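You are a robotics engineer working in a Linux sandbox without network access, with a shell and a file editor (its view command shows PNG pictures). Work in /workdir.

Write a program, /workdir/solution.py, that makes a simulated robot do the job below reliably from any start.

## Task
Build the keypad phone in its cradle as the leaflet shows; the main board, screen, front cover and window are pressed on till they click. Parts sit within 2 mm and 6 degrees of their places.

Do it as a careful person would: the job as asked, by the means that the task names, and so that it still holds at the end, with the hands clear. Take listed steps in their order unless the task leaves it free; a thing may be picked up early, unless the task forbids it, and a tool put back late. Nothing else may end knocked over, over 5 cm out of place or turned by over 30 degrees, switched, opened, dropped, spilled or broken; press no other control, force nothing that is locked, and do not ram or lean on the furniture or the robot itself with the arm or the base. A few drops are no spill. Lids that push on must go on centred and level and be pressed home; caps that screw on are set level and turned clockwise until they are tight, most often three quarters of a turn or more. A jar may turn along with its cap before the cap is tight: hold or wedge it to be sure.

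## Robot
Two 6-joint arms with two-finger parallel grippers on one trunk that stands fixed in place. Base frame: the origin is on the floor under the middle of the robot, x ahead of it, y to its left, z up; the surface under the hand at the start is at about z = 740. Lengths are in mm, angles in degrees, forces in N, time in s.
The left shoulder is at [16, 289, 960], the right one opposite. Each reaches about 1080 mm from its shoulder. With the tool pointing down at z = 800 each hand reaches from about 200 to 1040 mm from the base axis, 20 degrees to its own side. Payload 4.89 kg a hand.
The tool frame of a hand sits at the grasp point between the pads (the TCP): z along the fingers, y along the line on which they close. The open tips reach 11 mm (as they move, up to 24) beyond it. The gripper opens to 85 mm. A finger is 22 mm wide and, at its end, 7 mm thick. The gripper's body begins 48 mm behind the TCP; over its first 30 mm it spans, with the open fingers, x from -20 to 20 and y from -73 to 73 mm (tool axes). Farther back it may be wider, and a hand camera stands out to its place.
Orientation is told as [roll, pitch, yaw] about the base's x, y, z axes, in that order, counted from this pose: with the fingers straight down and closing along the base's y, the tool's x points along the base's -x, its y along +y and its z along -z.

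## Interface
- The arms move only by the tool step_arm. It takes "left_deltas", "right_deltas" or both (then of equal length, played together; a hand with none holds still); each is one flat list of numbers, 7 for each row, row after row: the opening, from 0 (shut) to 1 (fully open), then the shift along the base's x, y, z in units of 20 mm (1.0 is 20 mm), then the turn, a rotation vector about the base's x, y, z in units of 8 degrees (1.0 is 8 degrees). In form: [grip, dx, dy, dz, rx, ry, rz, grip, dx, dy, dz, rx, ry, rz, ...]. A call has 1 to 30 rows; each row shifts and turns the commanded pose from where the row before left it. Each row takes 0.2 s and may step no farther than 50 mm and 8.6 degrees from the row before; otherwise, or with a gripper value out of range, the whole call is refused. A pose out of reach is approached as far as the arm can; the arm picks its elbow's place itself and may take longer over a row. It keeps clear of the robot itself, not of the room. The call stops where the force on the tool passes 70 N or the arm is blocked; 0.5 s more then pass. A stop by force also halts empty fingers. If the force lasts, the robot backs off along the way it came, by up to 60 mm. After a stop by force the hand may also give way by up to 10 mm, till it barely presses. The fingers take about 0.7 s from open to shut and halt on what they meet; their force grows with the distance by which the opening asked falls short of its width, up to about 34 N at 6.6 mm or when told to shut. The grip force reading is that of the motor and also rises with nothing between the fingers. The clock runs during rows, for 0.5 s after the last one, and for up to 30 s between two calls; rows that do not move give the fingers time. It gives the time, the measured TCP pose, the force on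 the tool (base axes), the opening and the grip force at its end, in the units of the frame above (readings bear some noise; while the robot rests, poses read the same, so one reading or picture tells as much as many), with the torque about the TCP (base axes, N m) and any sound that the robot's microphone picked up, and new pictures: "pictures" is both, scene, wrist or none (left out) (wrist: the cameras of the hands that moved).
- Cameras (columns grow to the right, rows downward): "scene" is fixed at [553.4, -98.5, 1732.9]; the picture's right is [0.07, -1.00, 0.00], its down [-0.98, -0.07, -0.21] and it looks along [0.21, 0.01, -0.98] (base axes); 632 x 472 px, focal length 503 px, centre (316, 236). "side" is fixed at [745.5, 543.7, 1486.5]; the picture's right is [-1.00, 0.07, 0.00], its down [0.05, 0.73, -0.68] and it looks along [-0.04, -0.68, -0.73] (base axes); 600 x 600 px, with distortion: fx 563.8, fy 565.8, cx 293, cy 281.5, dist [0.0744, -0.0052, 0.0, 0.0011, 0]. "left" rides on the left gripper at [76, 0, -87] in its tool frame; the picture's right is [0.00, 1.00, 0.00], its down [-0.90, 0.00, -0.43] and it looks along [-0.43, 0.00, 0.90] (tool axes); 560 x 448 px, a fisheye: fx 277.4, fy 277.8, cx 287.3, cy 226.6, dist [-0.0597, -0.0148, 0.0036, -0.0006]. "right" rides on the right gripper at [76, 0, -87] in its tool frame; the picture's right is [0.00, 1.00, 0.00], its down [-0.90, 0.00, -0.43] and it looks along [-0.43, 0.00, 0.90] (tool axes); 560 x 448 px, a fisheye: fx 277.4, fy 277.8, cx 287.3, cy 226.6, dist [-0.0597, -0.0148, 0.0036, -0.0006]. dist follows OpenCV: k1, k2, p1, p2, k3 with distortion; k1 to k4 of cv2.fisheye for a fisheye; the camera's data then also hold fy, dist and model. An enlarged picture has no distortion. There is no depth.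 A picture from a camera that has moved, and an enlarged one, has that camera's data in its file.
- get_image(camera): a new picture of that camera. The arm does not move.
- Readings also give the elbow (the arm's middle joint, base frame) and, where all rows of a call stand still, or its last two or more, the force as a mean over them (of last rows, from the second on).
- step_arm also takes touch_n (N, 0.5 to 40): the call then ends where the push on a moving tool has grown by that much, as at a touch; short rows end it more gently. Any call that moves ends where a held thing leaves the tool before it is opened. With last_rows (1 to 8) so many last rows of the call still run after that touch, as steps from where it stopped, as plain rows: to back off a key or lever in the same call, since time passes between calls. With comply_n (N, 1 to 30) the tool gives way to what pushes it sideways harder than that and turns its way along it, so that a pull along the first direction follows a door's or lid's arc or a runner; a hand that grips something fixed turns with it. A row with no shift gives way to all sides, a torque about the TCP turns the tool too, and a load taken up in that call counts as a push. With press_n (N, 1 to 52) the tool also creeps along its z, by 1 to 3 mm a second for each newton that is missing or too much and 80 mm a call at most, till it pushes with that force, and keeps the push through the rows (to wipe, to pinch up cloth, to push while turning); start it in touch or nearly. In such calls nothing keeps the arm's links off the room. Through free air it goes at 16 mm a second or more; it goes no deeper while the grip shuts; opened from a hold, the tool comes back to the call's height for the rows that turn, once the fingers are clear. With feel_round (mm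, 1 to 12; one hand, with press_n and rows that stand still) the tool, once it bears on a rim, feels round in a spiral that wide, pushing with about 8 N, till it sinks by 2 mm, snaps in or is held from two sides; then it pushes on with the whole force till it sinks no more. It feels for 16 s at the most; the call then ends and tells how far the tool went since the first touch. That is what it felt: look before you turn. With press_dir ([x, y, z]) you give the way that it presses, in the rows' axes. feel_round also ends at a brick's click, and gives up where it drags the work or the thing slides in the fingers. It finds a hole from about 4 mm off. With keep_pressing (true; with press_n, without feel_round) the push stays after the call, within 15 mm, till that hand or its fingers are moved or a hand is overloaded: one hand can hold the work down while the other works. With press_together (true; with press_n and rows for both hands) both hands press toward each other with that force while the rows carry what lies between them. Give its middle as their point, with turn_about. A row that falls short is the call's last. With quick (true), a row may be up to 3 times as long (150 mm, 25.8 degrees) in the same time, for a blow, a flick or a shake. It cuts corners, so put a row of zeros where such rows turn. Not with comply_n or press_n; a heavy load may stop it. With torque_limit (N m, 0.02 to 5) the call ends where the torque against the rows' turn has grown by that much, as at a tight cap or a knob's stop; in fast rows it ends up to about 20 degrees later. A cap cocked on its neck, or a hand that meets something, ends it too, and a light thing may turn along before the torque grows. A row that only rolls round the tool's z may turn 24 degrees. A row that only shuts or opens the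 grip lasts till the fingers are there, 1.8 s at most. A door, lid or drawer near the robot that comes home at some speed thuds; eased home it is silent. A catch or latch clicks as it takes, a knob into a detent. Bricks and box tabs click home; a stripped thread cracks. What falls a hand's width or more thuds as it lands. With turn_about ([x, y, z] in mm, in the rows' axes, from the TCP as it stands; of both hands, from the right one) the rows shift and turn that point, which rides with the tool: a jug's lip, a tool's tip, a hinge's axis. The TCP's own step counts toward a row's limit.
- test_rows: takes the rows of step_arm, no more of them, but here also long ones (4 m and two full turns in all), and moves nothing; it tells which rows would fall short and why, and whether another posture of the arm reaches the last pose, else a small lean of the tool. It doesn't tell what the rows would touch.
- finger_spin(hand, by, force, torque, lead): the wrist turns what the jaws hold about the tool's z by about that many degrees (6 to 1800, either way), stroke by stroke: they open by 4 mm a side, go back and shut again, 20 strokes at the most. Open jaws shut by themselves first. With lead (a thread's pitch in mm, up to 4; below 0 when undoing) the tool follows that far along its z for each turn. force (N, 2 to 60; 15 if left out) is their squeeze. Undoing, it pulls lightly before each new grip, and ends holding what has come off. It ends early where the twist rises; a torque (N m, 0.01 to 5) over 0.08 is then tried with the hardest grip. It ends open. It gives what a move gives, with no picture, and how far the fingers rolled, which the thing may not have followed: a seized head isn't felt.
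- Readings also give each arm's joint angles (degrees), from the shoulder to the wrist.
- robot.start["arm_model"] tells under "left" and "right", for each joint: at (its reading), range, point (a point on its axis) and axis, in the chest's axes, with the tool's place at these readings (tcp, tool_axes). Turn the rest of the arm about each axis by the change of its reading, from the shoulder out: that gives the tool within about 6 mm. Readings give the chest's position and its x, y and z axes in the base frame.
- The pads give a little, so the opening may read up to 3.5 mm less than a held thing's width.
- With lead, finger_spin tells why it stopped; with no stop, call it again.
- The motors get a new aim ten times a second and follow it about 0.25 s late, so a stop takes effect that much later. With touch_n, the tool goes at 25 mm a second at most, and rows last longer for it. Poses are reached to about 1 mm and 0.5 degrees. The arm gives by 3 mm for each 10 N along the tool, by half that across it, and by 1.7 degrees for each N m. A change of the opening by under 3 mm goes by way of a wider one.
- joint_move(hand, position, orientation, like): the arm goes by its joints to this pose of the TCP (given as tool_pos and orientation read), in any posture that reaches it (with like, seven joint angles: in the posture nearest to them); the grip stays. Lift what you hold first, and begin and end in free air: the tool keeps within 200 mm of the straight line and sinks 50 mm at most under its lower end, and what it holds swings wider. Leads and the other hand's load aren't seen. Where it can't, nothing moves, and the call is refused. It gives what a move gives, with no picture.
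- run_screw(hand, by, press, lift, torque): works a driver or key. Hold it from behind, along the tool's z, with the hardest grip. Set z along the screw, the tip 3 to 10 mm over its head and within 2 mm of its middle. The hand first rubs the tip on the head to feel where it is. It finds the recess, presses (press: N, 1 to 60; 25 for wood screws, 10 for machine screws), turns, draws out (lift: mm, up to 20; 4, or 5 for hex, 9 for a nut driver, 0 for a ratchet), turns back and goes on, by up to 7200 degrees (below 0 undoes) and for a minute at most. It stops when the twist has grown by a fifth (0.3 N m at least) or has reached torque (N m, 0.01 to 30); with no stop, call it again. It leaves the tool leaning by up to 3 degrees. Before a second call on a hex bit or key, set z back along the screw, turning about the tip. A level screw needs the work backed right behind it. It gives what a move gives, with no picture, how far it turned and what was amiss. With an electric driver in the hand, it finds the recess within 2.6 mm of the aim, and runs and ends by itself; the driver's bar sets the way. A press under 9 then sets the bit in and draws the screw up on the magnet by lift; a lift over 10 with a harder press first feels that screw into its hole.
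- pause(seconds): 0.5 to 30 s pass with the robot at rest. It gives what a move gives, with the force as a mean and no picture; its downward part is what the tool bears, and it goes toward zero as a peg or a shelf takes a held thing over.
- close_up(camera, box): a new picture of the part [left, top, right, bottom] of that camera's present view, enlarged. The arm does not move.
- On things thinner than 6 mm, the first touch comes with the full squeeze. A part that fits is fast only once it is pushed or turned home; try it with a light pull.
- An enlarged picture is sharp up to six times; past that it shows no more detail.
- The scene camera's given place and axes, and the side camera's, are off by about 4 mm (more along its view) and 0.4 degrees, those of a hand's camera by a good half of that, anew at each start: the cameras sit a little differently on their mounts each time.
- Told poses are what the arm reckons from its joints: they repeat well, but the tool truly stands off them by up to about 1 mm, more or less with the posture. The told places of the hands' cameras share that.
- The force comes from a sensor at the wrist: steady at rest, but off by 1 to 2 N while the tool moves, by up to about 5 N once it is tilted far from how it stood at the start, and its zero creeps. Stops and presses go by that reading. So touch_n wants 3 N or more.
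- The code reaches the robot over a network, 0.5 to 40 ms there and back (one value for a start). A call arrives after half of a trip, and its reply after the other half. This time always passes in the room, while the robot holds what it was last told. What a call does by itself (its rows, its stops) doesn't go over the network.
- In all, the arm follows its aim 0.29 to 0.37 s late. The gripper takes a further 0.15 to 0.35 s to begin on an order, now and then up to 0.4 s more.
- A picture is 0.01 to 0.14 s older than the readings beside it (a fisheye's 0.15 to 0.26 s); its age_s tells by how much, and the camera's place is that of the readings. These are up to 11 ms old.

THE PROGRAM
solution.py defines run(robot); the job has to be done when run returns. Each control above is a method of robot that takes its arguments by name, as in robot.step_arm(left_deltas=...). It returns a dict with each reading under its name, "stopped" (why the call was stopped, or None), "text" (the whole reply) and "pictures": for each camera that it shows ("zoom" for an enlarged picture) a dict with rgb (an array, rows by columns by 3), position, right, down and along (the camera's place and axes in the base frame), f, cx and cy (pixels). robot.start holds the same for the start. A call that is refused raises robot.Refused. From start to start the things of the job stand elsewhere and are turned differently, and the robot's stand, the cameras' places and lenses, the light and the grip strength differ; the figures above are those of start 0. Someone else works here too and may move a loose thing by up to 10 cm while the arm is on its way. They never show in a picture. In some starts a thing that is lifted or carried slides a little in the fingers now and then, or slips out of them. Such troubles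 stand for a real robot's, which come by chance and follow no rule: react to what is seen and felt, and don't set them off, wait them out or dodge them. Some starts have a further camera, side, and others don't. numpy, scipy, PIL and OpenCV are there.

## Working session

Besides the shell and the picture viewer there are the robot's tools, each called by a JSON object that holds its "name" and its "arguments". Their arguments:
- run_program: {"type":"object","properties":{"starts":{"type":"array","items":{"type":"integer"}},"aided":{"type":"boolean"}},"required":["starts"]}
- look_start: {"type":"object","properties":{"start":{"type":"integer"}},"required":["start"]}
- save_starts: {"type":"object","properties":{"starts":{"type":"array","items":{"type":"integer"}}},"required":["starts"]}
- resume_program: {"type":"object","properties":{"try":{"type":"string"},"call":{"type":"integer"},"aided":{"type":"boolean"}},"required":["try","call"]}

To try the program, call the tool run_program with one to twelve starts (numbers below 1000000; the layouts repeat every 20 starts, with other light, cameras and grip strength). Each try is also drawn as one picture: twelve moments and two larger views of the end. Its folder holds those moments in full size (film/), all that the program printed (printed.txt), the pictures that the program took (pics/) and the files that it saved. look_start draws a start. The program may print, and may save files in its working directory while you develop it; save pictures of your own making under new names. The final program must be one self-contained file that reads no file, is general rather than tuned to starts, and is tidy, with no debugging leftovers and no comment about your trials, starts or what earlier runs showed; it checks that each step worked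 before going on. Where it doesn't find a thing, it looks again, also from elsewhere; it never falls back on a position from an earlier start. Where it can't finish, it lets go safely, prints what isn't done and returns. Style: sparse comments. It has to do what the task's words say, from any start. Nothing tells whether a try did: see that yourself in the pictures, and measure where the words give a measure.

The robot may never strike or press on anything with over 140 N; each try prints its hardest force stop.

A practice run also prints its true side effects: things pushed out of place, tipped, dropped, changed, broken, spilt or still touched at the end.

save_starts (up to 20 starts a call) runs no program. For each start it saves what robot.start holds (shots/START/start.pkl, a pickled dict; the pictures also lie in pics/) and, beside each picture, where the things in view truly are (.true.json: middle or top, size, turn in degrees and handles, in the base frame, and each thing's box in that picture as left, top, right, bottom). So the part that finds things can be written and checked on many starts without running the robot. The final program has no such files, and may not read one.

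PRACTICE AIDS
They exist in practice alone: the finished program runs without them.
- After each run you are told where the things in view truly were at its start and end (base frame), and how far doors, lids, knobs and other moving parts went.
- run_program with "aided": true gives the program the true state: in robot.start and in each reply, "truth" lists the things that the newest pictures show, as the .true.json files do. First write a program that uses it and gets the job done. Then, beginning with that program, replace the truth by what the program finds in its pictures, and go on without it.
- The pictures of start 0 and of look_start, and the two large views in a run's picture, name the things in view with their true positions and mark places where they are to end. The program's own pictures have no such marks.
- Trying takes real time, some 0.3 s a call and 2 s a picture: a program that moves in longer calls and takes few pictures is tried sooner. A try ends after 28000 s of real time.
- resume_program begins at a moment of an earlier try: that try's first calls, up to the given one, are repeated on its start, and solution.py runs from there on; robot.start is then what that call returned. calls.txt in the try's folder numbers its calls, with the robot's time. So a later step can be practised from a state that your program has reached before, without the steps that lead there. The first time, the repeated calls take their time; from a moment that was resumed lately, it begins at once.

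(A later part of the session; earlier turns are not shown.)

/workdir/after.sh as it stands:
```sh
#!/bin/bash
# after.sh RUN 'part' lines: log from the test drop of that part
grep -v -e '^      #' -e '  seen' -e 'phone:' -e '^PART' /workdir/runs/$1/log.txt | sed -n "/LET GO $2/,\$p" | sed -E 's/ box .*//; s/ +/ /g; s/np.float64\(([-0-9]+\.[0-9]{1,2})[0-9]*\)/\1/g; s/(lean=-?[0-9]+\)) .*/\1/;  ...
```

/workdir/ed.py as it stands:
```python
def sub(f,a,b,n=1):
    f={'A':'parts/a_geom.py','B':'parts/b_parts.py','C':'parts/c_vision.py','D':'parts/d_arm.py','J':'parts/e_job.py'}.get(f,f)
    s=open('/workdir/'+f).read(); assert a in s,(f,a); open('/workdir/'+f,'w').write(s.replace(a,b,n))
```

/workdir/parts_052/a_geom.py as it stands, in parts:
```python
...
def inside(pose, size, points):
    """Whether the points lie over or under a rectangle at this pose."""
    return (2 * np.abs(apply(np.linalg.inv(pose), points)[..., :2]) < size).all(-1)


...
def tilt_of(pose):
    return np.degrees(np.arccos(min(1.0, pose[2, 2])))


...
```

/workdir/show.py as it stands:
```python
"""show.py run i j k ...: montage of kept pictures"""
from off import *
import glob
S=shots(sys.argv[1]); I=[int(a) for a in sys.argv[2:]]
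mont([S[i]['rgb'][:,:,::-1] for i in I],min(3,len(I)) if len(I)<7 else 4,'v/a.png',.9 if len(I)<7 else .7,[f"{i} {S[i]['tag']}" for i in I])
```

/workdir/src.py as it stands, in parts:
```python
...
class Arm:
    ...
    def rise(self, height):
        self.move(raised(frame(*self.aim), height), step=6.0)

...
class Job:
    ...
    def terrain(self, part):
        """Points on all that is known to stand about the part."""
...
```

```bash
cd /workdir && cat parts/d_arm.py; cat parts/c_vision.py
```

```text
# ---------------------------------------------------------------- the arms

class Trouble(Exception):
    """A step did not work; it may be tried again."""


CRUISE = 806.0  # TCP height at which the fingers clear all that lies on the bench


def numbers(pose):
    roll, pitch, yaw = Rotation.from_matrix(pose[:3, :3]).as_euler('xyz', degrees=True)
    return np.array([*pose[:3, 3], yaw, pitch, roll])


class Arm:
    """Aims and readings are x, y, z, yaw, pitch and roll of the TCP."""

    def __init__(self, robot, name):
        self.robot, self.name = robot, name
        self.shoulder = np.array(robot.start['arm_model'][name]['point'][0][:2]) + robot.start['chest position'][:2]
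        self.lens = robot.start['pictures'][name]
        self.mount = np.zeros(6)
        self.cradle = None  # as this arm reckons it
        self.parked = False
        self.opening = 85.0
        self.held = None    # the pose of the part in the hand
        self.carry = None   # the height of its underside on the way
        self.sounds = ''
        self.read(robot.start)
        self.aim = self.measured.copy()

    def read(self, reply):
        self.reply = reply
        self.measured = np.r_[reply[self.name + '_tool_pos'], reply[self.name + '_orientation'][::-1]]
        self.pose = frame(*self.measured)
        self.width = reply[self.name + '_grip_width']
        self.force = np.array(reply[self.name + '_force'])
        self.sounds += str(reply.get('heard', '')).replace('click', 'snap')

    @property
    def gripping(self):
        return self.opening > 0 and self.width > self.opening + 1.5 and self.reply[self.name + '_grasp_force'] > 2.5

    def spare_reach(self, point):
        span = 100 + np.sqrt(817.0 ** 2 - (max(point[2], CRUISE) - 718) ** 2)
        return np.hypot(span, 127) - np.linalg.norm(point[:2] - self.shoulder)

    def strain(self, pose):
        """Grows as the hand turns far round, or leans away from the shoulder."""
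        inward, yaw = self.shoulder - pose[:2, 3], abs(yaw_of(pose))
        return yaw // 125 * 10 + yaw / 200 - 5 * pose[:2, 2] @ inward / np.linalg.norm(inward)

    def within_reach(self, pose, margin=15):
        pose = pose.copy()
        inward = self.shoulder - pose[:2, 3]
        pose[:2, 3] += inward / np.linalg.norm(inward) * max(0, margin - self.spare_reach(pose[:3, 3]))
        return pose

    def play(self, aims, **options):
        """Runs one row for each aim; returns why it stopped, if it did."""
        self.parked = False
        for start in range(0, len(aims), 30):
            rows = []
            for aim in aims[start:start + 30]:
                step = np.round(aim - self.aim, 1)
                turn = frame(*self.aim + step)[:3, :3] @ frame(*self.aim)[:3, :3].T
                rows += [np.clip((self.opening + 0.4) / 85, 0, 1) if self.opening else 0, *step[:3] / 20,
                         *Rotation.from_matrix(turn).as_rotvec(degrees=True) / 8]
                self.aim = self.aim + step
            try:
                self.read(self.robot.step_arm(**{self.name + '_deltas': [float(v) for v in rows]}, **options))
            except self.robot.Refused as refusal:
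                raise Trouble(str(refusal)) from refusal
            trace(self, len(rows) // 7, options)  #DEV
            if self.reply['stopped']:
                return self.reply['stopped']
        return None

    def wait(self, rows=2, **options):
        return self.play([self.aim] * rows, **options)

    def follow(self, aims):
        stop = self.play([*aims, aims[-1], aims[-1]])
        if not stop and np.abs(self.measured - self.aim).max() > 1.2:
            stop = self.wait(3)
        miss = self.measured - self.aim
        if stop or np.abs(miss).max() > 3.0:
            self.aim = self.measured.copy()
            raise Trouble((stop or f'the {self.name} arm fell short').split(';')[0])
        self.aim = self.aim + np.where(np.abs(miss) > 0.9, 0.7, 0.12) * miss

    def move(self, *poses, step=45.0):
        aims = [self.aim]
        for goal in map(numbers, poses):
            leg = goal - aims[-1]
            count = int(max(np.linalg.norm(leg[:3]) / step, np.abs(leg[3:]).sum() / 8.2)) + 1
            aims += list(np.linspace(aims[-1], goal, count + 1)[1:])
        self.follow(aims[1:])

    def travel(self, pose, opening=None):
        """Goes up, across and down; the fingers open or shut on the way."""
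        height, step = (CRUISE, 45.0) if self.held is None else (self.carry - pose[2, :3] @ self.held[:3, 3], 28.0)
        self.opening = self.opening if opening is None else opening
        self.move(*(raised(p, max(0.0, height - p[2, 3])) for p in (frame(*self.aim), pose)), pose, step=step)

    def settle(self, pose, tolerance):
        """The arm stops anywhere in its dead band, so it comes at the pose anew until it is close."""
        goal, tolerance = numbers(pose), np.array(tolerance, float)
        for attempt in range(25):
            off = np.abs(self.measured - goal) > tolerance * 1.04 ** attempt
            if not off.any():
                break
            sign = (-1) ** attempt
            away = goal + off * (2.4 + attempt * 0.37 % 1.2) * np.array([sign, sign, 1, sign / 2, sign / 2, sign / 2])
            self.follow([away, *np.linspace(away, goal, 4)])

    def lower(self, depth, force=3.0, step=1.0):
        """Goes down by depth at most; tells whether it met something."""
        aims = np.linspace(self.aim, self.aim - [0, 0, depth, 0, 0, 0], int(depth / step) + 2)[1:]
        stop = self.play([*aims, aims[-1]], touch_n=force)
        if stop:
            self.aim[2] = self.measured[2]
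        return bool(stop)

    def rise(self, height):
        self.move(raised(frame(*self.aim), height), step=6.0)

    def back_off(self, height=8.0):
        """Rises from a push, under which the arm has given way from its aim by an unknown amount."""
        top = self.aim + [0, 0, height + 0.3 * max(self.force[2], 0), 0, 0, 0]
        self.play([*np.linspace(self.aim, top, 4)[1:], top, top])
        self.aim = self.measured.copy()

    def set_opening(self, opening):
        self.opening = opening
        self.wait(3)

    def park(self):
        if not self.parked:
            self.travel(frame(self.shoulder[0] + 370, self.shoulder[1] * 1.12, TABLE + 240), 85.0)
            self.parked = True

    def look(self, points):
        """An enlarged picture that takes in these points."""
        down = np.array([0.9025, 0, 0.4306])
        v = apply(np.linalg.inv(self.pose), points) - CAMERA - self.mount[:3]
        v = v @ np.array([(0, 1, 0), down, np.cross((0, 1, 0), down)]).T
        off_axis = np.linalg.norm(v[:, :2], axis=1) + 1e-9
        angle = np.arctan2(off_axis, v[:, 2])
        bent = angle * np.polyval([*self.lens['dist'][::-1], 1], angle ** 2)
        pixels = self.lens['f'] * v[:, :2] * (bent / off_axis)[:, None] + (self.lens['cx'], self.lens['cy'])
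        limits = np.array(self.lens['rgb'].shape[1::-1])
        half = np.clip(np.ptp(pixels, axis=0) / 2 + 3, 40, limits / 2)
        middle = np.clip((pixels.min(0) + pixels.max(0)) / 2, half, limits - half)
        box = [int(v) for v in (*(middle - half), *(middle + half))]
        picture = self.robot.close_up(camera=self.name, box=box)['pictures']['zoom']
        keep(picture, self, box)  #DEV
        return View(picture, self.pose, self.width, self.mount)


def around(point, radius):
    return point + radius * disc(0, 0, 0, 1, 12)[:, :3]


#DEV{
SHOTS = []
TAG = ['']
CALLS = [0]


def log(*a):
    with open('log.txt', 'a') as f:
        print(*a, file=f)


def keep(picture, arm, box):
    CALLS[0] += 1
    m = {k: v for k, v in picture.items() if k != 'rgb'}
    m.update(png=cv2.imencode('.png', picture['rgb'])[1], hand=arm.pose, w=arm.width, mount=arm.mount.copy(), arm=arm.name, tag=TAG[0], box=box)
    SHOTS.append(m)
    log(f'    [picture {len(SHOTS) - 1} {TAG[0]} box {box} f {picture["f"]}]')


def trace(arm, rows, options):
    CALLS[0] += 1
    r = arm.reply
    extra = {k: v for k, v in r.items() if k not in ('text', 'pictures', 'stopped', 't') and not k.startswith(('left', 'right', 'chest', 'truth', 'stopped'))}
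    log(f'      #{CALLS[0]} {arm.name[0]} t={r["t"]:.1f} n={rows} at', np.round(arm.measured, 1), 'err', np.round(arm.measured - arm.aim, 1), 'F', arm.force, f'o={arm.opening:.1f} w={arm.width} g={r[arm.name + "_grasp_force"]}', options or '', (r['stopped'] or '')[:110], extra or '')
    if r.get('heard'): log('  HEARD', r['heard'], CALLS[0])


STATES = {}


def state(job, part):
    STATES[part.name] = dict(call=CALLS[0], places={k.name: v.copy() for k, v in job.places.items()}, phone=job.phone.copy(), homes={k.name: v for k, v in job.homes.items()},
        arm=job.arms.index(job.arm), arms=[{k: (v.copy() if isinstance(v, np.ndarray) else v) for k, v in vars(a).items() if k not in ('robot', 'reply', 'lens')} for a in job.arms],
        lens=[{k: a.lens[k] for k in ('f', 'cx', 'cy', 'dist')} for a in job.arms])


def dump():
    pickle.dump(STATES, open('states.pkl', 'wb'))
    pickle.dump(SHOTS, open('shots.pkl', 'wb'))


np.set_printoptions(suppress=True, linewidth=250, precision=2)
#DEV}
# ---------------------------------------------------------------- vision

LUMA = np.array([0.21, 0.72, 0.07], np.float32)


class View:
    """An enlarged picture of a hand camera, placed by the hand's pose and the camera's mount."""

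    def __init__(self, picture, hand, width, mount):
        self.image = cv2.GaussianBlur(picture['rgb'].astype(np.float32), (0, 0), 0.8)
        self.focal = picture['f']
        self.centre = np.array([picture['cx'], picture['cy']])
        self.hand = hand
        u, _, v = np.linalg.svd([picture['right'], picture['down'], picture['along']])
        self.axes_in_hand = u @ v @ hand[:3, :3]
        self.set_mount(mount)
        slope = np.linalg.norm(self.image[::3, 1:] - self.image[::3, :-1], axis=2)
        self.noise = max(0.5, float(np.median(slope)))
        tip, gap = tip_length(width), width / 2
        self.boxes = [(hand, (-22, -75, 44), (22, 75, 90))]
        for side in (hand, hand @ frame(yaw=180)):
            self.boxes += [(side, (-12, gap - 0.5, -tip - 0.5), (12, gap + 11, 18)),
                           (side, (-20, gap + 2, 10), (20, 75, 44))]

    def set_mount(self, mount):
        self.eye = apply(self.hand, CAMERA + mount[:3])
        self.axes = self.axes_in_hand @ (self.hand @ frame(0, 0, 0, *mount[3:]))[:3, :3].T

    def project(self, points):
        v = (points - self.eye) @ self.axes.T
        return self.centre + self.focal * v[..., :2] / np.maximum(v[..., 2:], 1.0)

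    def pixel_size(self, point):
        return np.linalg.norm(point - self.eye) / self.focal

    def sample(self, pixels, image=None):
        pixels = pixels.astype(np.float32)
        return cv2.remap(self.image if image is None else image, pixels[..., 0], pixels[..., 1],
                         cv2.INTER_LINEAR, borderMode=cv2.BORDER_REPLICATE)

    def shows(self, points, boxes=(), margin=3):
        """Which points lie in the picture, with neither the fingers nor these boxes before them."""
        pixels = self.project(points)
        free = ((pixels > margin) & (pixels < np.array(self.image.shape[1::-1]) - margin)).all(1)
        for pose, low, high in (*self.boxes, *boxes):
            inverse = np.linalg.inv(pose)
            eye = apply(inverse, self.eye)
            ray = apply(inverse, points) - eye + 1e-9
            a, b = (low - eye) / ray, (high - eye) / ray
            enter, leave = np.minimum(a, b).max(1), np.maximum(a, b).min(1)
            free &= (enter > leave) | (enter > 1) | (leave < 0)
        return free


def facing_edges(view, edges, pose):
    points = apply(pose, edges[:, :3])
    normals = edges[:, 3:5] @ pose[:3, :2].T
    sight = view.eye - points
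    towards = (normals * sight).sum(1) / np.linalg.norm(sight, axis=1)
    keep = (edges[:, 5] == 0) | (edges[:, 5] * towards > np.where(edges[:, 5] > 0, 0.08, 0.0))
    return edges[keep], points[keep], normals[keep]


def match_edges(view, edges, pose, reach, boxes=()):
    """For each visible model point, the nearest strong edge across it within reach (mm)."""
    edges, points, normals = facing_edges(view, edges, pose)
    size = view.pixel_size(pose[:3, 3])
    span = max(2.0, reach / size)
    keep = view.shows(points, boxes, span + 4)
    if not keep.any():
        return np.zeros((0, 3)), np.zeros((0, 2)), np.zeros((0, 2)), np.zeros(0)
    edges, points, normals = edges[keep], points[keep], normals[keep]
    pixels = view.project(points)
    along = view.project(points + 0.1 * np.cross(pose[:3, 2], normals)) - pixels
    along /= np.linalg.norm(along, axis=1)[:, None]
    across = np.c_[-along[:, 1], along[:, 0]]
    steps = np.arange(-np.ceil(span) - 1, np.ceil(span) + 1.1, 0.5)
    line = pixels[:, None] + steps[None, :, None] * across[:, None]
    profile = sum(view.sample(line + k * along[:, None]) for k in (-1.5, 0, 1.5)) / 3
    change = profile[:, 2:] - profile[:, :-2]
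    slope = np.linalg.norm(change, axis=2)
    slope[edges[:, 6:7] * (change @ LUMA) > 0] = 0
    before, here, after, steps = slope[:, :-2], slope[:, 1:-1], slope[:, 2:], steps[2:-2]
    merit = np.sqrt(here) * np.exp(-1.4 * (steps / span) ** 2)
    merit *= (here > before) & (here >= after) & (here > 1.0 + 1.5 * view.noise)
    at = np.arange(len(points)), merit.argmax(1)
    bend = np.minimum(before[at] - 2 * here[at] + after[at], -1e-6)
    offset = steps[at[1]] + 0.25 * np.clip((before[at] - after[at]) / bend, -1, 1)
    found = merit[at] > 0
    misses = np.where(found, offset * size, np.inf)
    return edges[found, :3], (pixels + offset[:, None] * across)[found], across[found] * size, misses


def edge_errors(view, match, pose):
    model, pixels, across, _ = match
    return ((view.project(apply(pose, model)) - pixels) * across).sum(1)


def improve(errors, x, sigma, scale):
    """Robust Gauss-Newton steps on errors(x), with a prior about zero of spread sigma."""
    for _ in range(3):
        r = errors(x)
        jacobian = np.stack([(errors(x + 1e-3 * e) - r) / 1e-3 for e in np.eye(len(x))], 1)
        weighted = jacobian.T / (1 + (r / scale) ** 2) / 0.25 ** 2
        x = x - np.linalg.solve(weighted @ jacobian + np.diag(sigma ** -2.0), weighted @ r + x / sigma ** 2)
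    return x


def fit(view, edges, guess, sigma, reach=1.5, boxes=()):
    """The pose at which the edges lie on the picture's, and the share of them that do."""
    size = view.pixel_size(guess[:3, 3])
    x, sigma = np.zeros(6), np.array(sigma, float)
    least = max(0.3, 2 * size)
    for r in (*np.geomspace(max(reach, least), least, 4), least):
        match = match_edges(view, edges, guess @ frame(*x), r, boxes)
        x = improve(lambda x: edge_errors(view, match, guess @ frame(*x)), x, sigma, r / 4)
    pose = guess @ frame(*x)
    return pose, agreement(view, edges, pose, boxes)


def agreement(view, edges, pose, boxes=()):
    size = view.pixel_size(pose[:3, 3])
    misses = match_edges(view, edges, pose, max(0.4, 2 * size), boxes)[3]
    return np.sum(np.abs(misses) < max(0.2, size)) / max(len(misses), 15)


def search(view, edges, middle, radius, yaws, cell, count=4):
    """Level poses within radius of middle (a pose's origin) at which the edges match best."""
    top = middle[2] + np.median(edges[:, 2])
    border = int(np.linalg.norm(edges[:, :2], axis=1).max() / cell + 8 / cell + 2)
    inner = 2 * int(radius / cell) + 1
    axis = (np.arange(inner + 2 * border) - inner // 2 - border) * cell
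    grid = np.stack(np.broadcast_arrays(middle[0] + axis[None], middle[1] + axis[:, None], top), -1)
    blur = 0.4 * cell / view.pixel_size(middle)
    flat = view.sample(view.project(grid), cv2.GaussianBlur(view.image, (0, 0), max(blur, 0.3)))
    slopes = cv2.Sobel(flat, -1, 1, 0) / 8 + 1j * cv2.Sobel(flat, -1, 0, 1) / 8
    energy = (np.abs(slopes) ** 2).sum(2) + (3.0 + 2 * view.noise) ** 2
    unsigned = (slopes ** 2).sum(2) / energy
    signed = slopes @ LUMA * np.sqrt(3 / energy)
    signed *= np.abs(unsigned) / (np.abs(signed) + 0.1)
    turns = np.exp(-2j * np.pi * np.arange(24) / 24)
    maps = [[cv2.GaussianBlur(field.real.astype(np.float32), (0, 0), 0.7) for field in fields]
            for fields in ((unsigned * t ** 2 for t in turns), (-signed * t for t in turns))]
    best, best_yaw = np.full((inner, inner), -1, np.float32), np.zeros((inner, inner))
    for yaw in yaws:
        seen, points, normals = facing_edges(view, edges, frame(*middle, yaw))
        points = view.eye + (points - view.eye) * (top - view.eye[2]) / (points[:, 2:] - view.eye[2])
        cells = np.clip(np.round((points - middle)[:, :2] / cell).astype(int) + border, 0, 2 * border)
        bins = np.round(np.arctan2(normals[:, 1], normals[:, 0]) * 12 / np.pi + 12 * (seen[:, 6] < 0))
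        score = np.zeros_like(best)
        for (u, v), k, contrast in zip(cells, bins.astype(int) % 24, seen[:, 6]):
            score += maps[int(contrast != 0)][k][v:v + inner, u:u + inner]
        score /= len(cells)
        best_yaw[score > best] = yaw
        best = np.maximum(best, score)
    poses = []
    for _ in range(count):
        v, u = np.unravel_index(best.argmax(), best.shape)
        if best[v, u] > 0.15:
            poses.append(frame(*grid[v + border, u + border, :2], middle[2], best_yaw[v, u]))
        cv2.circle(best, (int(u), int(v)), 5, -1, -1)
    return poses


COLOURS = {  # ranges of hue, saturation and value
    'red': (-20, 15, 0.22, 1, 0.2, 2), 'orange': (14, 38, 0.22, 1, 0.3, 2), 'yellow': (34, 85, 0.12, 1, 0.35, 2),
    'gold': (25, 85, 0.12, 1, 0.1, 2), 'tan': (28, 65, 0.12, 0.7, 0.3, 2), 'green': (95, 195, 0.14, 1, 0.12, 2),
    'blue': (200, 255, 0.12, 1, 0.1, 2), 'grey': (-60, 300, 0, 0.25, 0.45, 2), 'dull': (-60, 300, 0, 0.22, 0, 2),
    'black': (-60, 300, 0, 0.6, 0, 0.52), 'coal': (-60, 300, 0, 0.3, 0, 0.45)}


def coloured(view, points, names):
    hsv = cv2.cvtColor(view.sample(view.project(points)[None]) / 255, cv2.COLOR_RGB2HSV)[0]
    hsv[:, 0] = wrap(hsv[:, 0] - 120) + 120
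    ranges = np.array([COLOURS[name] for name in names])
    return ((hsv >= ranges[:, ::2]) & (hsv <= ranges[:, 1::2])).all(1)


def crispness(view, edges, pose, boxes=()):
    """How clearly the picture has edges along the model's, from 0 to 1."""
    edges, points, normals = facing_edges(view, edges, pose)
    step = max(0.15, view.pixel_size(pose[:3, 3]))
    seen = view.shows(points, boxes)
    across, along = (np.diff(view.sample(view.project(np.stack([points - step * d, points + step * d]))), axis=0)[0]
                     for d in (normals, np.cross(pose[:3, 2], normals)))
    across[edges[:, 6] * (across @ LUMA) > 0] = 0
    across, along = (across ** 2).sum(1), (along ** 2).sum(1)
    clearness = (across - along) / (across + along + (5 + 4 * view.noise) ** 2)
    return clearness[seen].sum() / max(seen.sum(), len(seen) / 3)


def likeness(view, part, pose):
    points = apply(pose, [patch[:3] for patch in part.colours])
    right = coloured(view, points, [patch[3] for patch in part.colours])[view.shows(points)]
    shape = max(0.0, crispness(view, part.outline, pose)) * agreement(view, part.outline, pose)
    return np.sqrt(shape) * (right.mean() ** 1.5 if len(right) else 0.0)


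def on_bench(view, part, pose, trays):
    """The share of bare mat or tray round a part; the leaflet's drawings have little."""
    ring = apply(pose, rect(0, 0, -4, part.size[0] + 16, part.size[1] + 16, step=6)[:, :3])
    on_tray = np.any([inside(tray, np.add(size, 30), ring) for tray, size in trays] or True, axis=0)
    return np.mean(coloured(view, ring, ['green']) | coloured(view, ring, ['dull']) & on_tray)


def aslant(view, part, guess):
    """Likeness and pose of a part that leans on something; a level match is preferred."""
    sigma = (3, 3, 0.4 if part.small else 5, part.turning, 8, 8)
    pose = fit(view, part.edges, guess, sigma, min(3, part.radius / 6))[0]
    return likeness(view, part, pose) - 0.1, pose


def spot(view, part, guess, radius, turn=180.0, height=None, taken=None, trays=(), lean=False):
    """Likeness and pose of the best match within radius and turn of the guess.

    With taken, other things and their places, it must lie on the bench apart from those. With lean it may lie aslant.
    """
    cell = max(1.1 * view.pixel_size(guess[:3, 3]), min(part.radius / 35, radius / 8), radius / 150)
    turn = min(turn, part.period / 2)
    yaws = yaw_of(guess) + np.linspace(-turn, turn, 2 * int(np.radians(turn) * part.radius / cell / 1.2) + 1)
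    sigma = (3, 3, height or part.radius / 40, part.turning, 0.01, 0.01)

    def candidates(tilt):
        outline = np.c_[apply(tilt, part.outline[:, :3]), part.outline[:, 3:]]
        poses = search(view, outline, guess[:3, 3], radius, yaws, cell, 2 if taken is None else 6)
        return [pose @ tilt @ frame(yaw=half) for pose in poses for half in (0, 180) if turn > half / 2
                if not any(other.covers(place, pose[:3, 3]) for other, place in taken or ())]

    poses = [fit(view, part.outline, pose, sigma, 2 * cell)[0] for pose in candidates(np.eye(4))]
    matches = [(likeness(view, part, pose), pose) for pose in poses]
    pitch, roll = np.minimum(20, 750 / np.array(part.size[:2]))
    for tilt in ((0, 0), (pitch, 0), (-pitch, 0), (0, roll), (0, -roll)):
        if lean and max(map(first, matches), default=0) < (0.72 if any(tilt) else 0.8):
            starts = candidates(frame(0, 0, 0, 0, *tilt)) if any(tilt) else poses
            matches += [aslant(view, part, pose) for pose in starts]
    if taken is not None:
        matches = [(score * min(1.0, on_bench(view, part, pose, trays) + 0.35), pose) for score, pose in matches]
    return max([(0.0, guess)] + matches, key=first)


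def pin_down(view, part, guess, radius, turn, height, lean=False):
    """A coarse search, then a fine one that tells neighbouring edges apart."""
    coarse = spot(view, part, guess, radius, turn, height, lean=lean)
    guess = frame(*coarse[1][:2, 3], guess[2, 3], yaw_of(coarse[1]))
    return max(coarse, spot(view, part, guess, 3.5, 3, height, lean=lean), key=first)


def changes(before, after, pose):
    """Level poses at the large patches about the cradle in which two views from one place differ."""
    cell = 0.5
    xs, ys = np.meshgrid(np.arange(-82, 82, cell), np.arange(-42, 42, cell))
    grid = apply(pose, np.stack([xs, ys, 0 * xs], -1))
    old, new = (cv2.blur(view.sample(view.project(grid)), (3, 3)) for view in (before, after))
    new *= np.median((old + 1) / (new + 1))
    excess = new - np.clip(new, cv2.erode(old, None), cv2.dilate(old, None))  # the views may be a cell apart
    changed = np.linalg.norm(excess, axis=2) > 7 + 0.07 * np.linalg.norm(old, axis=2)
    changed = cv2.morphologyEx(changed.astype(np.uint8), cv2.MORPH_OPEN, np.ones((5, 5), np.uint8))
    count, labels = cv2.connectedComponents(changed)
    patches = sorted((grid[labels == label] for label in range(1, count)), key=len, reverse=True)
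    return [frame(*patch.mean(0), yaw_of(pose)) for patch in patches if len(patch) > 0.6 * len(patches[0])]


def marked(view, part, pose):
    """Whether the mark on its top shows; the loudspeaker's mirrors the dark hand."""
    return crispness(view, part.mark, pose) > (0.18 if part.round else 0.45)


def recognise(view, part, finder):
    """Likeness, pose and form of the best match that the finder gives: upright, or else tumbled."""
    score, pose = finder(part)
    if not part.tumbled or score > 0.6 and marked(view, part, pose):
        return score, pose, part
    return max([(0.8 * score, pose, part)] + [(*finder(form), form) for form in part.tumbled], key=first)
```

```bash
cd /workdir && sed -n 234,268p parts/e_job.py; cat parts/b_parts.py; cat x_drop.py; cp -r parts parts_054
```

```text
        """How much higher than this pose the shut fingers touch."""
        goal, start = tips @ frame(z=tip_length(0)), max(tips[2, 3] + 11, TABLE + 26)
        self.arm.travel(raised(goal, start - tips[2, 3]), 0.0)
        if not self.arm.lower(start - TABLE + 2):
            raise Trouble('the fingers felt nothing')
        return self.arm.measured[2] - goal[2, 3]

    def size_up(self, view, part):
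        """Finds a part's height by touch, unless something higher is beside it, and with that its exact place."""
        pose, grip = self.places[part], usual_grip(part)
        if part.small and grip.width < 0.6 * max(part.size[:2]):  # a narrow part rests steadier under crossed tips
            grip = grip._replace(turn=90 - grip.turn)
        tips, terrain = pose @ frame(*part.feel, yaw_of(self.hold_for(part, grip))), self.terrain(part)
        if part.small and (terrain[inside(tips, (24, 17), terrain), 2] > tips[2, 3] + 0.5).any():
            log('  not felt')  #DEV
            return
        excess = self.feel(tips)
        self.arm.rise(8)
        if pose[2, 3] + excess < TABLE - 1.8:
            raise Trouble(f'the {part.name} was not under the fingers')
        ray = pose[:3, 3] - view.eye
        self.places[part] = fit(view, part.edges, frame(*ray * excess / ray[2]) @ pose, part.flat)[0]
        log('  felt', round(excess, 2), 'pose', numbers(self.places[part]))  #DEV

    def calibrate(self, arm):
        """Finds how the hand's camera sits, from a touch on the cradle and from views round it."""
        views, matches = [], []
        for yaw in (-90, 90, 0):
            self.use(arm)
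            self.locate(CRADLE, yaw)
            arm.move(arm.within_reach(frame(*self.places[CRADLE][:2, 3], CRUISE - 10, yaw) @ frame(15)))
            views.append(arm.look(CRADLE.surround(self.places[CRADLE], 2)))
            pose, share = fit(views[-1], CRADLE.edges, self.places[CRADLE], (3, 3, 3, 3, 1, 1))
            if share < 0.7:
                raise Trouble('the cradle does not show clearly')
# ---------------------------------------------------------------- the parts

THIRDS = (-1, 0, 1)


@dataclass(eq=False)
class Part:
    """Measures are in the part's frame: x to the phone's top end, z up from its underside.

    A part and its tumbled forms count as the same key.
    """
    name: str
    size: tuple
    outline: list         # edges that show from afar
    detail: list          # edges that show from close by
    colours: list         # x, y, z and colour of patches that tell it from other things
    host: object = None   # the part that it sits on, at seat
    seat: tuple = (0, 0, 0)
    grip: tuple = (0, 0)  # width between the fingers, height of their tips
    rim: float = None     # the thickness of its edge, where that is less than its height
    turn: float = 0       # 0: the fingers close along y, 90: along x
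    shift: float = 0      # along x, from its middle to that of the fingers
    hover: float = 8      # height over the seat at which it is lined up
    drop: float = 0.5     # height at which it is let go, before the fingers meet a rim
    period: float = 360   # it looks the same after this turn
    feel: tuple = None    # a flat spot at which to feel its height
    press: tuple = None   # where the fingertips press it home
    clicks: bool = False
    relief: list = None   # points on its top, where that is not flat
    body: str = None      # the colour of a block that can tumble; its last outline marks its top

    def __post_init__(self):
        self.place = self.host.place @ frame(*self.seat) if self.host else np.eye(4)  # in the finished phone
        self.mark = self.outline[-1]
        self.edges = np.concatenate(self.outline + self.detail)
        self.outline = np.concatenate(self.outline)
        self.radius = np.hypot(*self.size[:2]) / 2
        self.small = self.radius < 15
        self.round = self.period < 5
        self.turning = 0.02 if self.round else 3.0  # how far a fit may turn it
        self.flat = (2, 2, 0.002, self.turning, 0.01, 0.01)  # the spread of a fit at a known height
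        self.rim = self.rim or self.size[2]
        self.feel = self.feel or (0, 0, self.size[2])
        self.press = self.press or (self.feel[0] + self.shift, *self.feel[1:])
        self.relief = np.concatenate(self.relief or [slab(0, 0, self.size[2], *self.size[:2])])
        x, y, z = self.size
        sizes = [self.size] if self.rim < z else [(x, z, y) if x >= y else (z, y, x), self.size]
        self.tumbled = [self.plain(*size) for size in sizes if self.body]

    def __eq__(self, other):
        return self.name == other.name

    def __hash__(self):
        return hash(self.name)

    def plain(self, x, y, z):
        """The part as it shows on its side or face down."""
        patches = [(x * i / 4, y * j / 4, z, self.body) for i in THIRDS for j in THIRDS]
        foot = self.size[2] - self.rim
        outline = [rect(0, 0, height, x, y, 0.7, facing, sides=sides, step=length / 10)  # ends weigh as much as sides
                   for height, facing in ((z, 0), (foot, 1)) for sides, length in (('xX', y), ('yY', x))]
        if self.round:
            outline = [disc(0, 0, z, x / 2, 36, contrast=-1), disc(0, 0, foot, x / 2, 28, facing=1)]
        return Part(self.name, (x, y, z), outline, [], patches, grip=(min(x, y), max(z - 3.4, -0.3)),
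                    turn=90 * (x < y), period=self.period if x == y else 180)

    def apart(self, a, b):
        """How far its corners lie apart, seen from above, in two poses."""
        off = between(a, b)
        return np.hypot(*off[:2, 3]) + self.radius * np.radians(abs(wrap(yaw_of(off), self.period)))

    def box(self, pose, margin=0.6):
        x, y, z = self.size
        return pose, (-x / 2 - margin, -y / 2 - margin, 0), (x / 2 + margin, y / 2 + margin, z)

    def surround(self, pose, margin):
        return apply(pose, rect(0, 0, self.size[2] / 2, *np.add(self.size[:2], 2 * margin), step=4)[:, :3])

    def covers(self, pose, point, margin=0.0):
        return inside(pose, np.add(self.size[:2], 2 * margin), point)


CRADLE = Part(
    'cradle', (156, 76, 0), [rect(0, 0, 0, 156, 76, 5.2)],
    [disc(x, 0, 1.5, 3.4, 10) for x in (-71.1, 71.1)],
    [(x, y, 0, 'tan') for x in (-66, 0, 66) for y in (-31, 31)], period=180)
SHELL = Part(
    'back shell', (118, 50, 5.7),
    [rect(0, 0, 4.2, 118.4, 50.25, 8.1), disc(38.7, 0, 1.5, 3, 14, contrast=-1), disc(19.1, -8, 3.9, 9.35, 20)],
    [rect(0, 0, 5.7, 111.6, 43.5, 4.8), rect(0, 0, 5.7, 114, 45.8, 6), disc(19.1, -8, 3.9, 10.5, 20),
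     *[disc(19.1 + 4 * i, 4 * j - 8, 1.5, 0.65, 4, contrast=-1) for i in THIRDS for j in THIRDS],
     *[disc(52.1 * i, 15.1 * i, 6.8, 2.35, 10) for i in (-1, 1)]],
    [(-35, 0, 1.5, 'blue'), (-10, 0, 1.5, 'blue'), (38, 13, 1.5, 'blue'), (38, -13, 1.5, 'blue')],
    CRADLE, grip=(50, 1.3), feel=(-12, 0, 1.5),
    relief=[slab(0, 0, 3, 124, 56), slab(0, 0, 4, 118, 50), rect(0, 0, 5.7, 113, 45, 5.5, step=1.5)[:, :3],
            *[slab(51.8 * i, 15 * j, 11 if i != j else 7.1, 3, 3) for i in (-1, 1) for j in (-1, 1)]])
BATTERY = Part(
    'battery', (53, 34, 5),
    [*block(53, 34, 5, 1), rect(23.04, 0, 5, 6, 32.5, contrast=-1, sides='x', step=2)],
    [rect(23.04, 0, 5, 6, 32.5, contrast=-1, sides='XyY', step=1.5)],
    [(0, 14.5, 5, 'yellow'), (0, -14.5, 5, 'yellow'), (23, 11, 5, 'black'), (23, -11, 5, 'black'),
     (23, 0, 5, 'gold')],
    SHELL, (-21.9, 0, 1.5), (34, 1.8), drop=2.7)
MOTOR = Part(
    'vibration motor', (14, 7, 4.76), [*block(14, 7, 4.76, 1.1), rect(0, 0, 4.76, 9.13, 4.16)], [],
    [(5.8, 0, 4.76, 'red'), (-5.8, 0, 4.76, 'red'), (0, 0, 4.76, 'dull')],
    SHELL, (19, 13, 1.5), (7, 2.0), drop=1.6, period=180, body='red')
SPEAKER = Part(
    'loudspeaker', (18.1, 18.1, 4.7),
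    [disc(0, 0, 2.86, 9.05, 28), disc(0, 0, 0, 9.05, 28, facing=1), disc(0, 0, 4.7, 5.65, 24, contrast=1)], [],
    [(7.6, 0, 2.9, 'black'), (-7.6, 0, 2.9, 'black'), (0, 7.6, 2.9, 'black'), (0, -7.6, 2.9, 'black'),
     (0, 0, 4.7, 'dull')],
    SHELL, (19, -8, 1.5), (18.1, -0.3), rim=2.9, drop=4.5, period=1, body='coal')
TORCH = Part(
    'torch lamp', (6.1, 13, 4.7), [*block(6.1, 13, 4.7, 1), disc(0, 0, 4.7, 2.09, 12)], [],
    [(0, 0, 4.7, 'yellow'), (0, 4.5, 4.7, 'grey'), (0, -4.5, 4.7, 'grey')],
    SHELL, (51, 0, 1.5), (6.1, 1.9), turn=90, drop=1.7, period=180, body='grey')
LENS = Part(
    'camera', (11, 11, 5), [*block(11, 11, 5, 0.66), rect(0, 0, 5, 7.15, 7.15)], [],
    [(x, y, 5, 'gold') for x in (-2, 2) for y in (-2, 2)],
    SHELL, (38.7, 0, 1.5), (11, 2.2), shift=-1.7, drop=2.4, period=90, body='dull')
BOARD = Part(
    'main board', (112, 45, 2.9),
    [rect(0, 0, 1.2, 112, 45, 5.7),
     *[disc(x, 12.04 * j, 1.2, 2.52, 6, contrast=1) for x in (-43.14, -35.62, -28.1, -20.58, -7.53) for j in THIRDS]],
    [disc(51.77 * i, -15 * i, 1.2, 1.57, 8) for i in (-1, 1)],
    [(52, 11, 1.2, 'green'), (-31.9, 6, 1.2, 'green'), (-31.9, -6, 1.2, 'green'), (-28.1, 0, 1.2, 'yellow')],
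    SHELL, (0, 0, 7.3), (45, -3.2), rim=1.2, drop=2, feel=(18, 0, 1.2), clicks=True)
SCREEN = Part(
    'screen', (46, 36, 3.2),
    [*block(46, 36, 3.2, 0.6), rect(2.49, 0, 3.2, 37.47, 32.36), rect(-20.31, 0, 3.2, 5.29, 22.3, step=2)], [],
    [(-20.3, 6, 3.2, 'orange'), (-20.3, -6, 3.2, 'orange')],
    BOARD, (24.2, 0, 1.2), (36, 0), drop=2, clicks=True)
MIC = Part(
    'microphone', (5.08, 12, 3), [*block(5.08, 12, 3, 1.6), disc(0, 0, 3, 1.54, 12, contrast=-1)], [],
    [(0, 3.8, 3, 'orange'), (0, -3.8, 3, 'orange'), (0, 0, 3, 'black')],
    BOARD, (-52.4, -4, 1.2), (5.08, 0.1), turn=90, drop=1.1, period=180, body='orange')
EARPIECE = Part(
    'earpiece', (5.67, 14.1, 2.75), [*block(5.67, 14.1, 2.75, 1.6), rect(0, 0, 2.75, 2.97, 10.2, contrast=1)], [],
    [(0, 6.1, 2.75, 'black'), (0, -6.1, 2.75, 'black'), (0, 0, 2.75, 'dull')],
    BOARD, (52.3, 0.1, 1.2), (14.1, -0.1), shift=7.3, drop=1.9, period=180, body='coal')
CALL_KEYS = Part(
    'call keypad', (13, 40, 5.56),
    [*block(13, 40, 2.7, 1.6), disc(0, 0, 5.56, 3.03, 14, contrast=-1),
     *[rect(0, 12.6 * j, 5.56, 10.15, 10.93 if j else 13.14, 3, step=1.7) for j in THIRDS]], [],
    [(0, 12.6, 5.56, 'green'), (0, -12.6, 5.56, 'red'), (0, 0, 5.56, 'black')],
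    BOARD, (-7.3, 0, 1.2), (40, -0.4), rim=2.7, shift=-3, drop=2.4, body='dull')
NUMBER_KEYS = Part(
    'number keypad', (31.7, 39.9, 5.45),
    [*block(31.7, 39.9, 2.65, 1.6),
     *[rect(0.62 + 7.33 * (i - 1.5), 12 * j, 5.45, 6.96, 11.62, 1.5, contrast=1, step=3)
       for i in range(4) for j in THIRDS]], [],
    [(x, y, 5.45, 'grey') for x in (-10, 11) for y in (-15.5, 15.5)],
    BOARD, (-31.7, 0, 1.2), (39.9, -0.4), rim=2.7, drop=2.4)
COVER = Part(
    'front cover', (118, 50, 9.2),
    [rect(0, 0, 9.2, 118, 50, 8.1), rect(-24.33, 0, 9.2, 44.6, 37, 1), rect(25.93, 0, 9.2, 37, 31.9, 1),
     rect(53.04, 0, 9.2, 1.7, 12.2, contrast=-1, step=1.5)],
    [rect(0, 0, 0, 118, 50, 8.1, facing=1)],
    [(-53, 10, 9.2, 'red'), (-53, -10, 9.2, 'red'), (53, 14, 9.2, 'red'), (53, -14, 9.2, 'red')],
    SHELL, (0, 0, 4.2), (50, 3.5), hover=13, feel=(-24, 21.7, 9.2), press=(11.5, 0, 9.9), clicks=True)
WINDOW = Part(
    'window', (46, 40, 1.5),
    [rect(0, 0, 0, 46, 40, contrast=-1), rect(0, 0, 0, 38.5, 32.44, contrast=1)], [],
    [(21.1, 0, 1.5, 'black'), (-21.1, 0, 1.5, 'black'), (0, 18.1, 1.5, 'black'), (0, -18.1, 1.5, 'black')],
    COVER, (25.8, 0, 9.2), (40, -2.1), drop=3, period=180, clicks=True)

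ORDER = [SHELL, BATTERY, MOTOR, SPEAKER, TORCH, LENS, BOARD, SCREEN, MIC, EARPIECE, CALL_KEYS, NUMBER_KEYS,
         COVER, WINDOW]
TRAYS = {BATTERY: (0, -88, 140, 250), SCREEN: (28, -85, 150, 250)}  # middle and size, seen from a part on each
TRAY_TOP, STAND_TOP = 3.7, 11  # over the mat; the cradle is as high as the stands


_place = Job.place
_done = set()
_rng = [None]
WHICH = lambda part: True


def place(self, part):
    arm = self.arm
    if _rng[0] is None:
        _rng[0] = np.random.default_rng(int(abs(arm.robot.start['left_tool_pos'][0]) * 1000) + SEED)
    rng = _rng[0]
    if part in _done or not WHICH(part):
        return _place(self, part)
    _done.add(part)
    goal = numbers(arm.cradle @ self.seat_of(part) @ np.linalg.inv(arm.held))
    span = np.linalg.norm((goal - arm.aim)[:2])
    left = rng.uniform(0, 70) if rng.random() < 0.25 else rng.uniform(0, span)
    goal[2] = arm.carry - arm.held[2, 3]
    top = arm.aim.copy(); top[2] = goal[2]
    at = goal + (top - goal) * min(1, (left + 10) / span)
    end = goal + (top - goal) * min(1, max(0, left - 20) / span)
    arm.move(frame(*top), frame(*at), step=28)
    arm.opening = arm.width + 2
    arm.play([*np.linspace(at, end, max(4, int(np.abs(end - at)[3:].sum() / 8) + 2))[1:], end, end])
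    arm.look(around(arm.pose[:3, 3], 60))
    log('  LET GO', part.name, round(left), 'mm before the seat of', round(span))
    raise Trouble('test drop')


_persist = Job.persist


def persist(self, step, thing):
    """With a part that can't be recovered the test goes on, where the next parts allow it."""
    try:
        return _persist(self, step, thing)
    except Trouble:
        if thing in (SHELL, BOARD, COVER) or not isinstance(thing, Part):
            raise
        print('FAILED', thing.name); log('FAILED', thing.name); self.lost, self.decoys = None, []
        self.clear_hands()


Job.place = place
Job.persist = persist
SEED = 3
```

```bash
cd /workdir && python3 - <<'EOF'
from ed import sub
sub('J', """        by_stand = part not in self.homes or any(""", """        by_stand = part not in self.lifted or any(""")
sub('J', """        self.built = []
""", """        self.lifted = set()
        self.built = []
""")
sub('J', """        self.tried = []
        arm.rise(12)
""", """        self.tried = []
        self.lifted.add(part)
        arm.rise(12)
""")
sub('J', """        if part.small and (terrain[inside(tips, (24, 17), terrain), 2] > tips[2, 3] + 0.5).any():
""", """        hemmed_in = any((terrain[inside(tips, (24, width), terrain), 2] > tips[2, 3] + height).any()
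                        for width, height in ((17, 0.5), (26, 5)))
        if part.small and (hemmed_in or tilt_of(pose) > 25):
""")
EOF
cat redo.py; cat build.py; grep -n "def tilt_of" -A4 parts/a_geom.py; python3 redo.py 052_start18 'torch lamp'
```

```text
"""redo.py RUN_startN 'part' [n more parts]: resumes right after that part's test drop"""
import sys,re,pickle,base64,subprocess
run,name=sys.argv[1:3]; L=open(f'/workdir/runs/{run}/log.txt').read().split('\n')
k=[i for i,l in enumerate(L) if l.startswith('  LET GO') and name in l][0]
j=max(i for i in range(k) if L[i].startswith('      #')); call=int(re.match(r' *#(\d+)',L[j])[1])
p=[i for i,l in enumerate(L) if l.startswith('PART') and name in l][0]
pic=int([re.search(r'picture (\d+)',l)[1] for l in L[p:] if '[picture' in l][0])
m=pickle.load(open(f'/workdir/runs/{run}/shots.pkl','rb'))[pic]
open('/workdir/x_body.txt','w').write('''m = pickle.loads(base64.b64decode(%r)); m['rgb'] = cv2.imdecode(m['png'], 1)
if part.small: job.before = View(m, m['hand'], m['w'], m['mount'])
log('PART', part.name); log('  LET GO', part.name)
job.places[part] = frame(*job.arm.measured[:2], 765, yaw_of(job.places[CRADLE]))
job.arm.back_off(15); job.seek(part); job.persist(job.fit_in, part); job.built.append(part)
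for arm in job.arms: arm.sounds = ''
job.assemble(ORDER[k + 1:k + 1 + %s])
'''%(base64.b64encode(pickle.dumps(m)),sys.argv[3] if len(sys.argv)>3 else 0))
subprocess.run(['python3','resume.py',run,name,'1',str(call),'x_body.txt'])
"""build.py [dev|final] [main file]: joins parts/*.py into src.py and solution.py"""
import sys,glob,re
mode=sys.argv[1] if len(sys.argv)>1 else 'dev'
files=sorted(glob.glob('/workdir/parts/*.py'))
s=''.join(open(f).read() for f in files)
open('/workdir/src.py','w').write(s)
for extra in sys.argv[2:]: s+='\n\n'+open(extra).read()
if mode=='final':
    s=re.sub(r'#DEV\{.*?#DEV\}\n','',s,flags=re.S)
    s=''.join(l for l in s.splitlines(True) if '#DEV' not in l)
    s=re.sub(r'\n{4,}','\n\n\n',s).rstrip()+'\n'
if mode!='src': open('/workdir/solution.py','w').write(s)
46:def tilt_of(pose):
47-    return np.degrees(np.arccos(min(1.0, pose[2, 2])))
48-
49-
50-def level(pose):
052_start18 call 441 torch lamp
```

```bash
cd /workdir && ./after.sh 052_start18 'torch lamp' 22 | cut -c1-170
```

```text
 LET GO torch lamp 38 mm before the seat of 340
TROUBLE test drop <148>
 changes [([789.4, 1.3, 754.5])]
 seek torch lamp 1.0 [788.7 0.3 752.6 -93.1 -29.5 -7.9] 2 <149>
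 locate torch lamp 0.8 [786.5 0.4 754.7 -90.9 -29.6 -10.0] (6.1, 13, 4.7)
TROUBLE the right arm fell short <150>
 locate torch lamp 0.7 [786.0 -0.2 758.4 84.2 31.0 1.0] (4.7, 13, 6.1)
TROUBLE the right arm fell short <151>
 locate torch lamp 0.8 [786.5 0.3 754.7 -90.9 -29.8 -10.2] (6.1, 13, 4.7)
TROUBLE the right arm fell short <152>
 locate torch lamp 0.8 [786.5 0.1 754.4 89.3 29.7 10.1] (6.1, 13, 4.7)
TROUBLE the right arm fell short <153>
 locate torch lamp 0.7 [786.2 -0.1 758.4 84.6 31.0 1.8] (4.7, 13, 6.1)
TROUBLE the right arm fell short <154>
 locate torch lamp 0.8 [786.5 0.1 754.4 -89.7 -29.8 -10.7] (6.1, 13, 4.7)
TROUBLE the right arm fell short <155>
 locate torch lamp 0.7 [786.1 -0.1 758.4 84.3 30.9 1.3] (4.7, 13, 6.1)
TROUBLE the right arm fell short <156>
 locate torch lamp 0.7 [785.9 -0.2 758.4 84.3 30.7 1.3] (4.7, 13, 6.1)
TROUBLE the right arm fell short <157>
 locate torch lamp 0.7 [785.9 -0.5 758.3 -94.7 -30.9 -2.6 ] (4.7, 13, 6.1)
TROUBLE the right arm fell short
```

{"name": "resume_program", "arguments": {"try": "052_start18", "call": 441, "aided": true}}

```text
start 18: the program ran to its end; ended at 1155 s after 110 calls; force stops 0; side effects: none; picture: runs/055_start18/film.png
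truly, at the start (base frame, mm): back shell middle [661.0, 88.0, 745.0], turned 115.0 degrees; slim battery middle [848.0, 269.0, 754.0], turned -84.0 degrees; round loudspeaker middle [784.0, 300.0, 754.0], turned -84.0 degrees; vibration motor middle [788.0, 262.0, 754.0], turned -84.0 degrees; square camera middle [792.0, 222.0, 754.0], turned -84.0 degrees; torch lamp middle [734.0, 294.0, 754.0], turned -84.0 degrees; earpiece middle [738.0, 256.0, 753.0], turned -84.0 degrees; number keypad middle [767.0, -192.0, 754.0], turned -101.0 degrees; call keypad middle [825.0, -283.0, 754.0], turned -101.0 degrees; main board middle [676.0, 249.0, 752.0], turned -84.0 degrees; small screen middle [839.0, -214.0, 753.0], turned -101.0 degrees; front cover middle [643.0, -204.0, 749.0], turned -54.0 degrees; screen window middle [753.0, -258.0, 752.0], turned -101.0 degrees; button cap middle [688.0, 465.0, 756.0], turned -90.0 degrees; charge display middle [755.0, 435.0, 754.0], turned -90.0 degrees; small parts board middle [760.0, 259.0, 745.0], turned -84.0 degrees
truly, at the end (base frame, mm): back shell middle [790.0, 10.0, 757.0], turned -90.0 degrees; slim battery middle [789.0, 33.0, 756.0], turned -90.0 degrees; round loudspeaker middle [782.0, -9.0, 756.0], turned -52.0 degrees; vibration motor middle [803.0, -8.0, 756.0], turned 90.0 degrees; square camera middle [793.0, 222.0, 754.0], turned -84.0 degrees; torch lamp middle [791.0, 2.0, 758.0], turned 90.0 degrees; earpiece middle [738.0, 256.0, 753.0], turned -84.0 degrees; number keypad middle [767.0, -192.0, 754.0], turned -101.0 degrees; call keypad middle [825.0, -283.0, 754.0], turned -101.0 degrees; main board middle [676.0, 249.0, 752.0], turned -84.0 degrees; small screen middle [839.0, -214.0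, 753.0], turned -101.0 degrees; front cover middle [643.0, -204.0, 749.0], turned -54.0 degrees; screen window middle [753.0, -258.0, 752.0], turned -101.0 degrees; button cap middle [688.0, 465.0, 756.0], turned -90.0 degrees; charge display middle [755.0, 435.0, 754.0], turned -90.0 degrees; charging board middle [755.0, 497.0, 758.0], turned -90.0 degrees
Trouble: the fingers missed the torch lamp.
Trouble: the fingers met something by the torch lamp.
Trouble: the fingers missed the torch lamp.
Trouble: the fingers missed the torch lamp.
Trouble: the right arm fell short.
Trouble: the right arm fell short.
Trouble: the right arm fell short.
Trouble: the right arm fell short.
Trouble: the fingers met something by the torch lamp.
Trouble: the fingers missed the torch lamp.
it gave up
```

```bash
cd /workdir && ./after.sh 055_start18 'torch lamp' 40 | cut -c1-150; python3 show.py 055_start18 1 2 5 9
```

```text
 LET GO torch lamp <0>
 changes [([789.4 , 1.5, 754.5])]
 seek torch lamp 1.0 [788.7 0.5 752.4 -93.0 -29.4 -8.0] 2 <1>
 locate torch lamp 0.7 [786.0 -0.1 758.4 84.6 30.8 1.8] (4.7, 13, 6.1)
 not felt <2>
 grip [90. 0 4.0 1.7 6. 0 31. ] costs [0.7 0.9 0.9 1.2] usual 13.59 <3>
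 open fingers 0.4 [ 0.1 -0.1 -25.9 -90.6 -0.4 0.4] 
TROUBLE the fingers missed the torch lamp <4>
 locate torch lamp 0.7 [789.6 3.9 755.0 84.4 -35.4 0.6] (4.7, 13, 6.1)
 not felt <5>
 grip [ 0 0. 13. 4.0 6. 32. 0 ] costs [2.2 2.3 3.6 3.7] usual 27.47
TROUBLE the fingers met something by the torch lamp <6>
 locate torch lamp 0.7 [788.8 3.9 758.2 84.3 -34.8 0.3 ] (4.7, 13, 6.1)
 not felt <7>
 grip [ 90. -3.3 3.8 1.8 6. 0 -35. ] costs [2.0 2.0 2.2 2.2] usual 18.43 <8>
 open fingers 0.5 [ 3.8 -0.2 -26.5 -91.4 0.0 -0.8] 
TROUBLE the fingers missed the torch lamp <9>
 locate torch lamp 0.8 [790.6 1.2 754.7 88.3 27.4 4.1] (6.1, 13, 4.7)
 not felt <10>
 grip [ 90. -3.3 5.4 5.2 6. -32. 27. ] costs [8.7 9.3 9.3 9.4] usual 28.4 <11>
 open fingers 0.9 [ -9.6 -0.6 -31.3 -90.2 -0.1 -32.0] 
TROUBLE the fingers missed the torch lamp <12>
 locate torch lamp 0.8 [790.4 0.6 754.7 85.6 27.9 2.9] (6.1, 13, 4.7)
 not felt <13>
 grip [ 0 0. 13. 4.3 6. -32. 0 ] costs [ 7.7 9.9 10.1 10.4] usual 29.96
TROUBLE the right arm fell short <14>
 locate torch lamp 0.8 [790.7 0.4 754.7 85.7 27.9 2.9] (6.1, 13, 4.7)
 not felt <15>
 grip [ 0 0. 13. 4.1 6. -32. 0 ] costs [ 8.8 10.6 10.8 10.8] usual 30.57
TROUBLE the right arm fell short <16>
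 locate torch lamp 0.8 [790.4 0.7 754.7 86.1 28.0 3.4] (6.1, 13, 4.7)
 not felt <17>
 grip [ 0 0. 13. 4.2 6. -32. 0 ] costs [10.7 11.0 11.1 11.3 ] usual 31.11
TROUBLE the right arm fell short <18>
 locate torch lamp 0.8 [790.3 0.6 754.7 86.2 28.1 3.4] (6.1, 13, 4.7)
 not felt <19>
 grip [90. 3.3 5.3 5.6 6. 32. 28. ] costs [11.0 11.1 11.2 11.4] usual 31.65
TROUBLE the right arm fell short <20>
 locate torch lamp 0.8 [790.5 0.4 754.7 86.0 27.9 3.4] (6.1, 13, 4.7)
 not felt <21>
```

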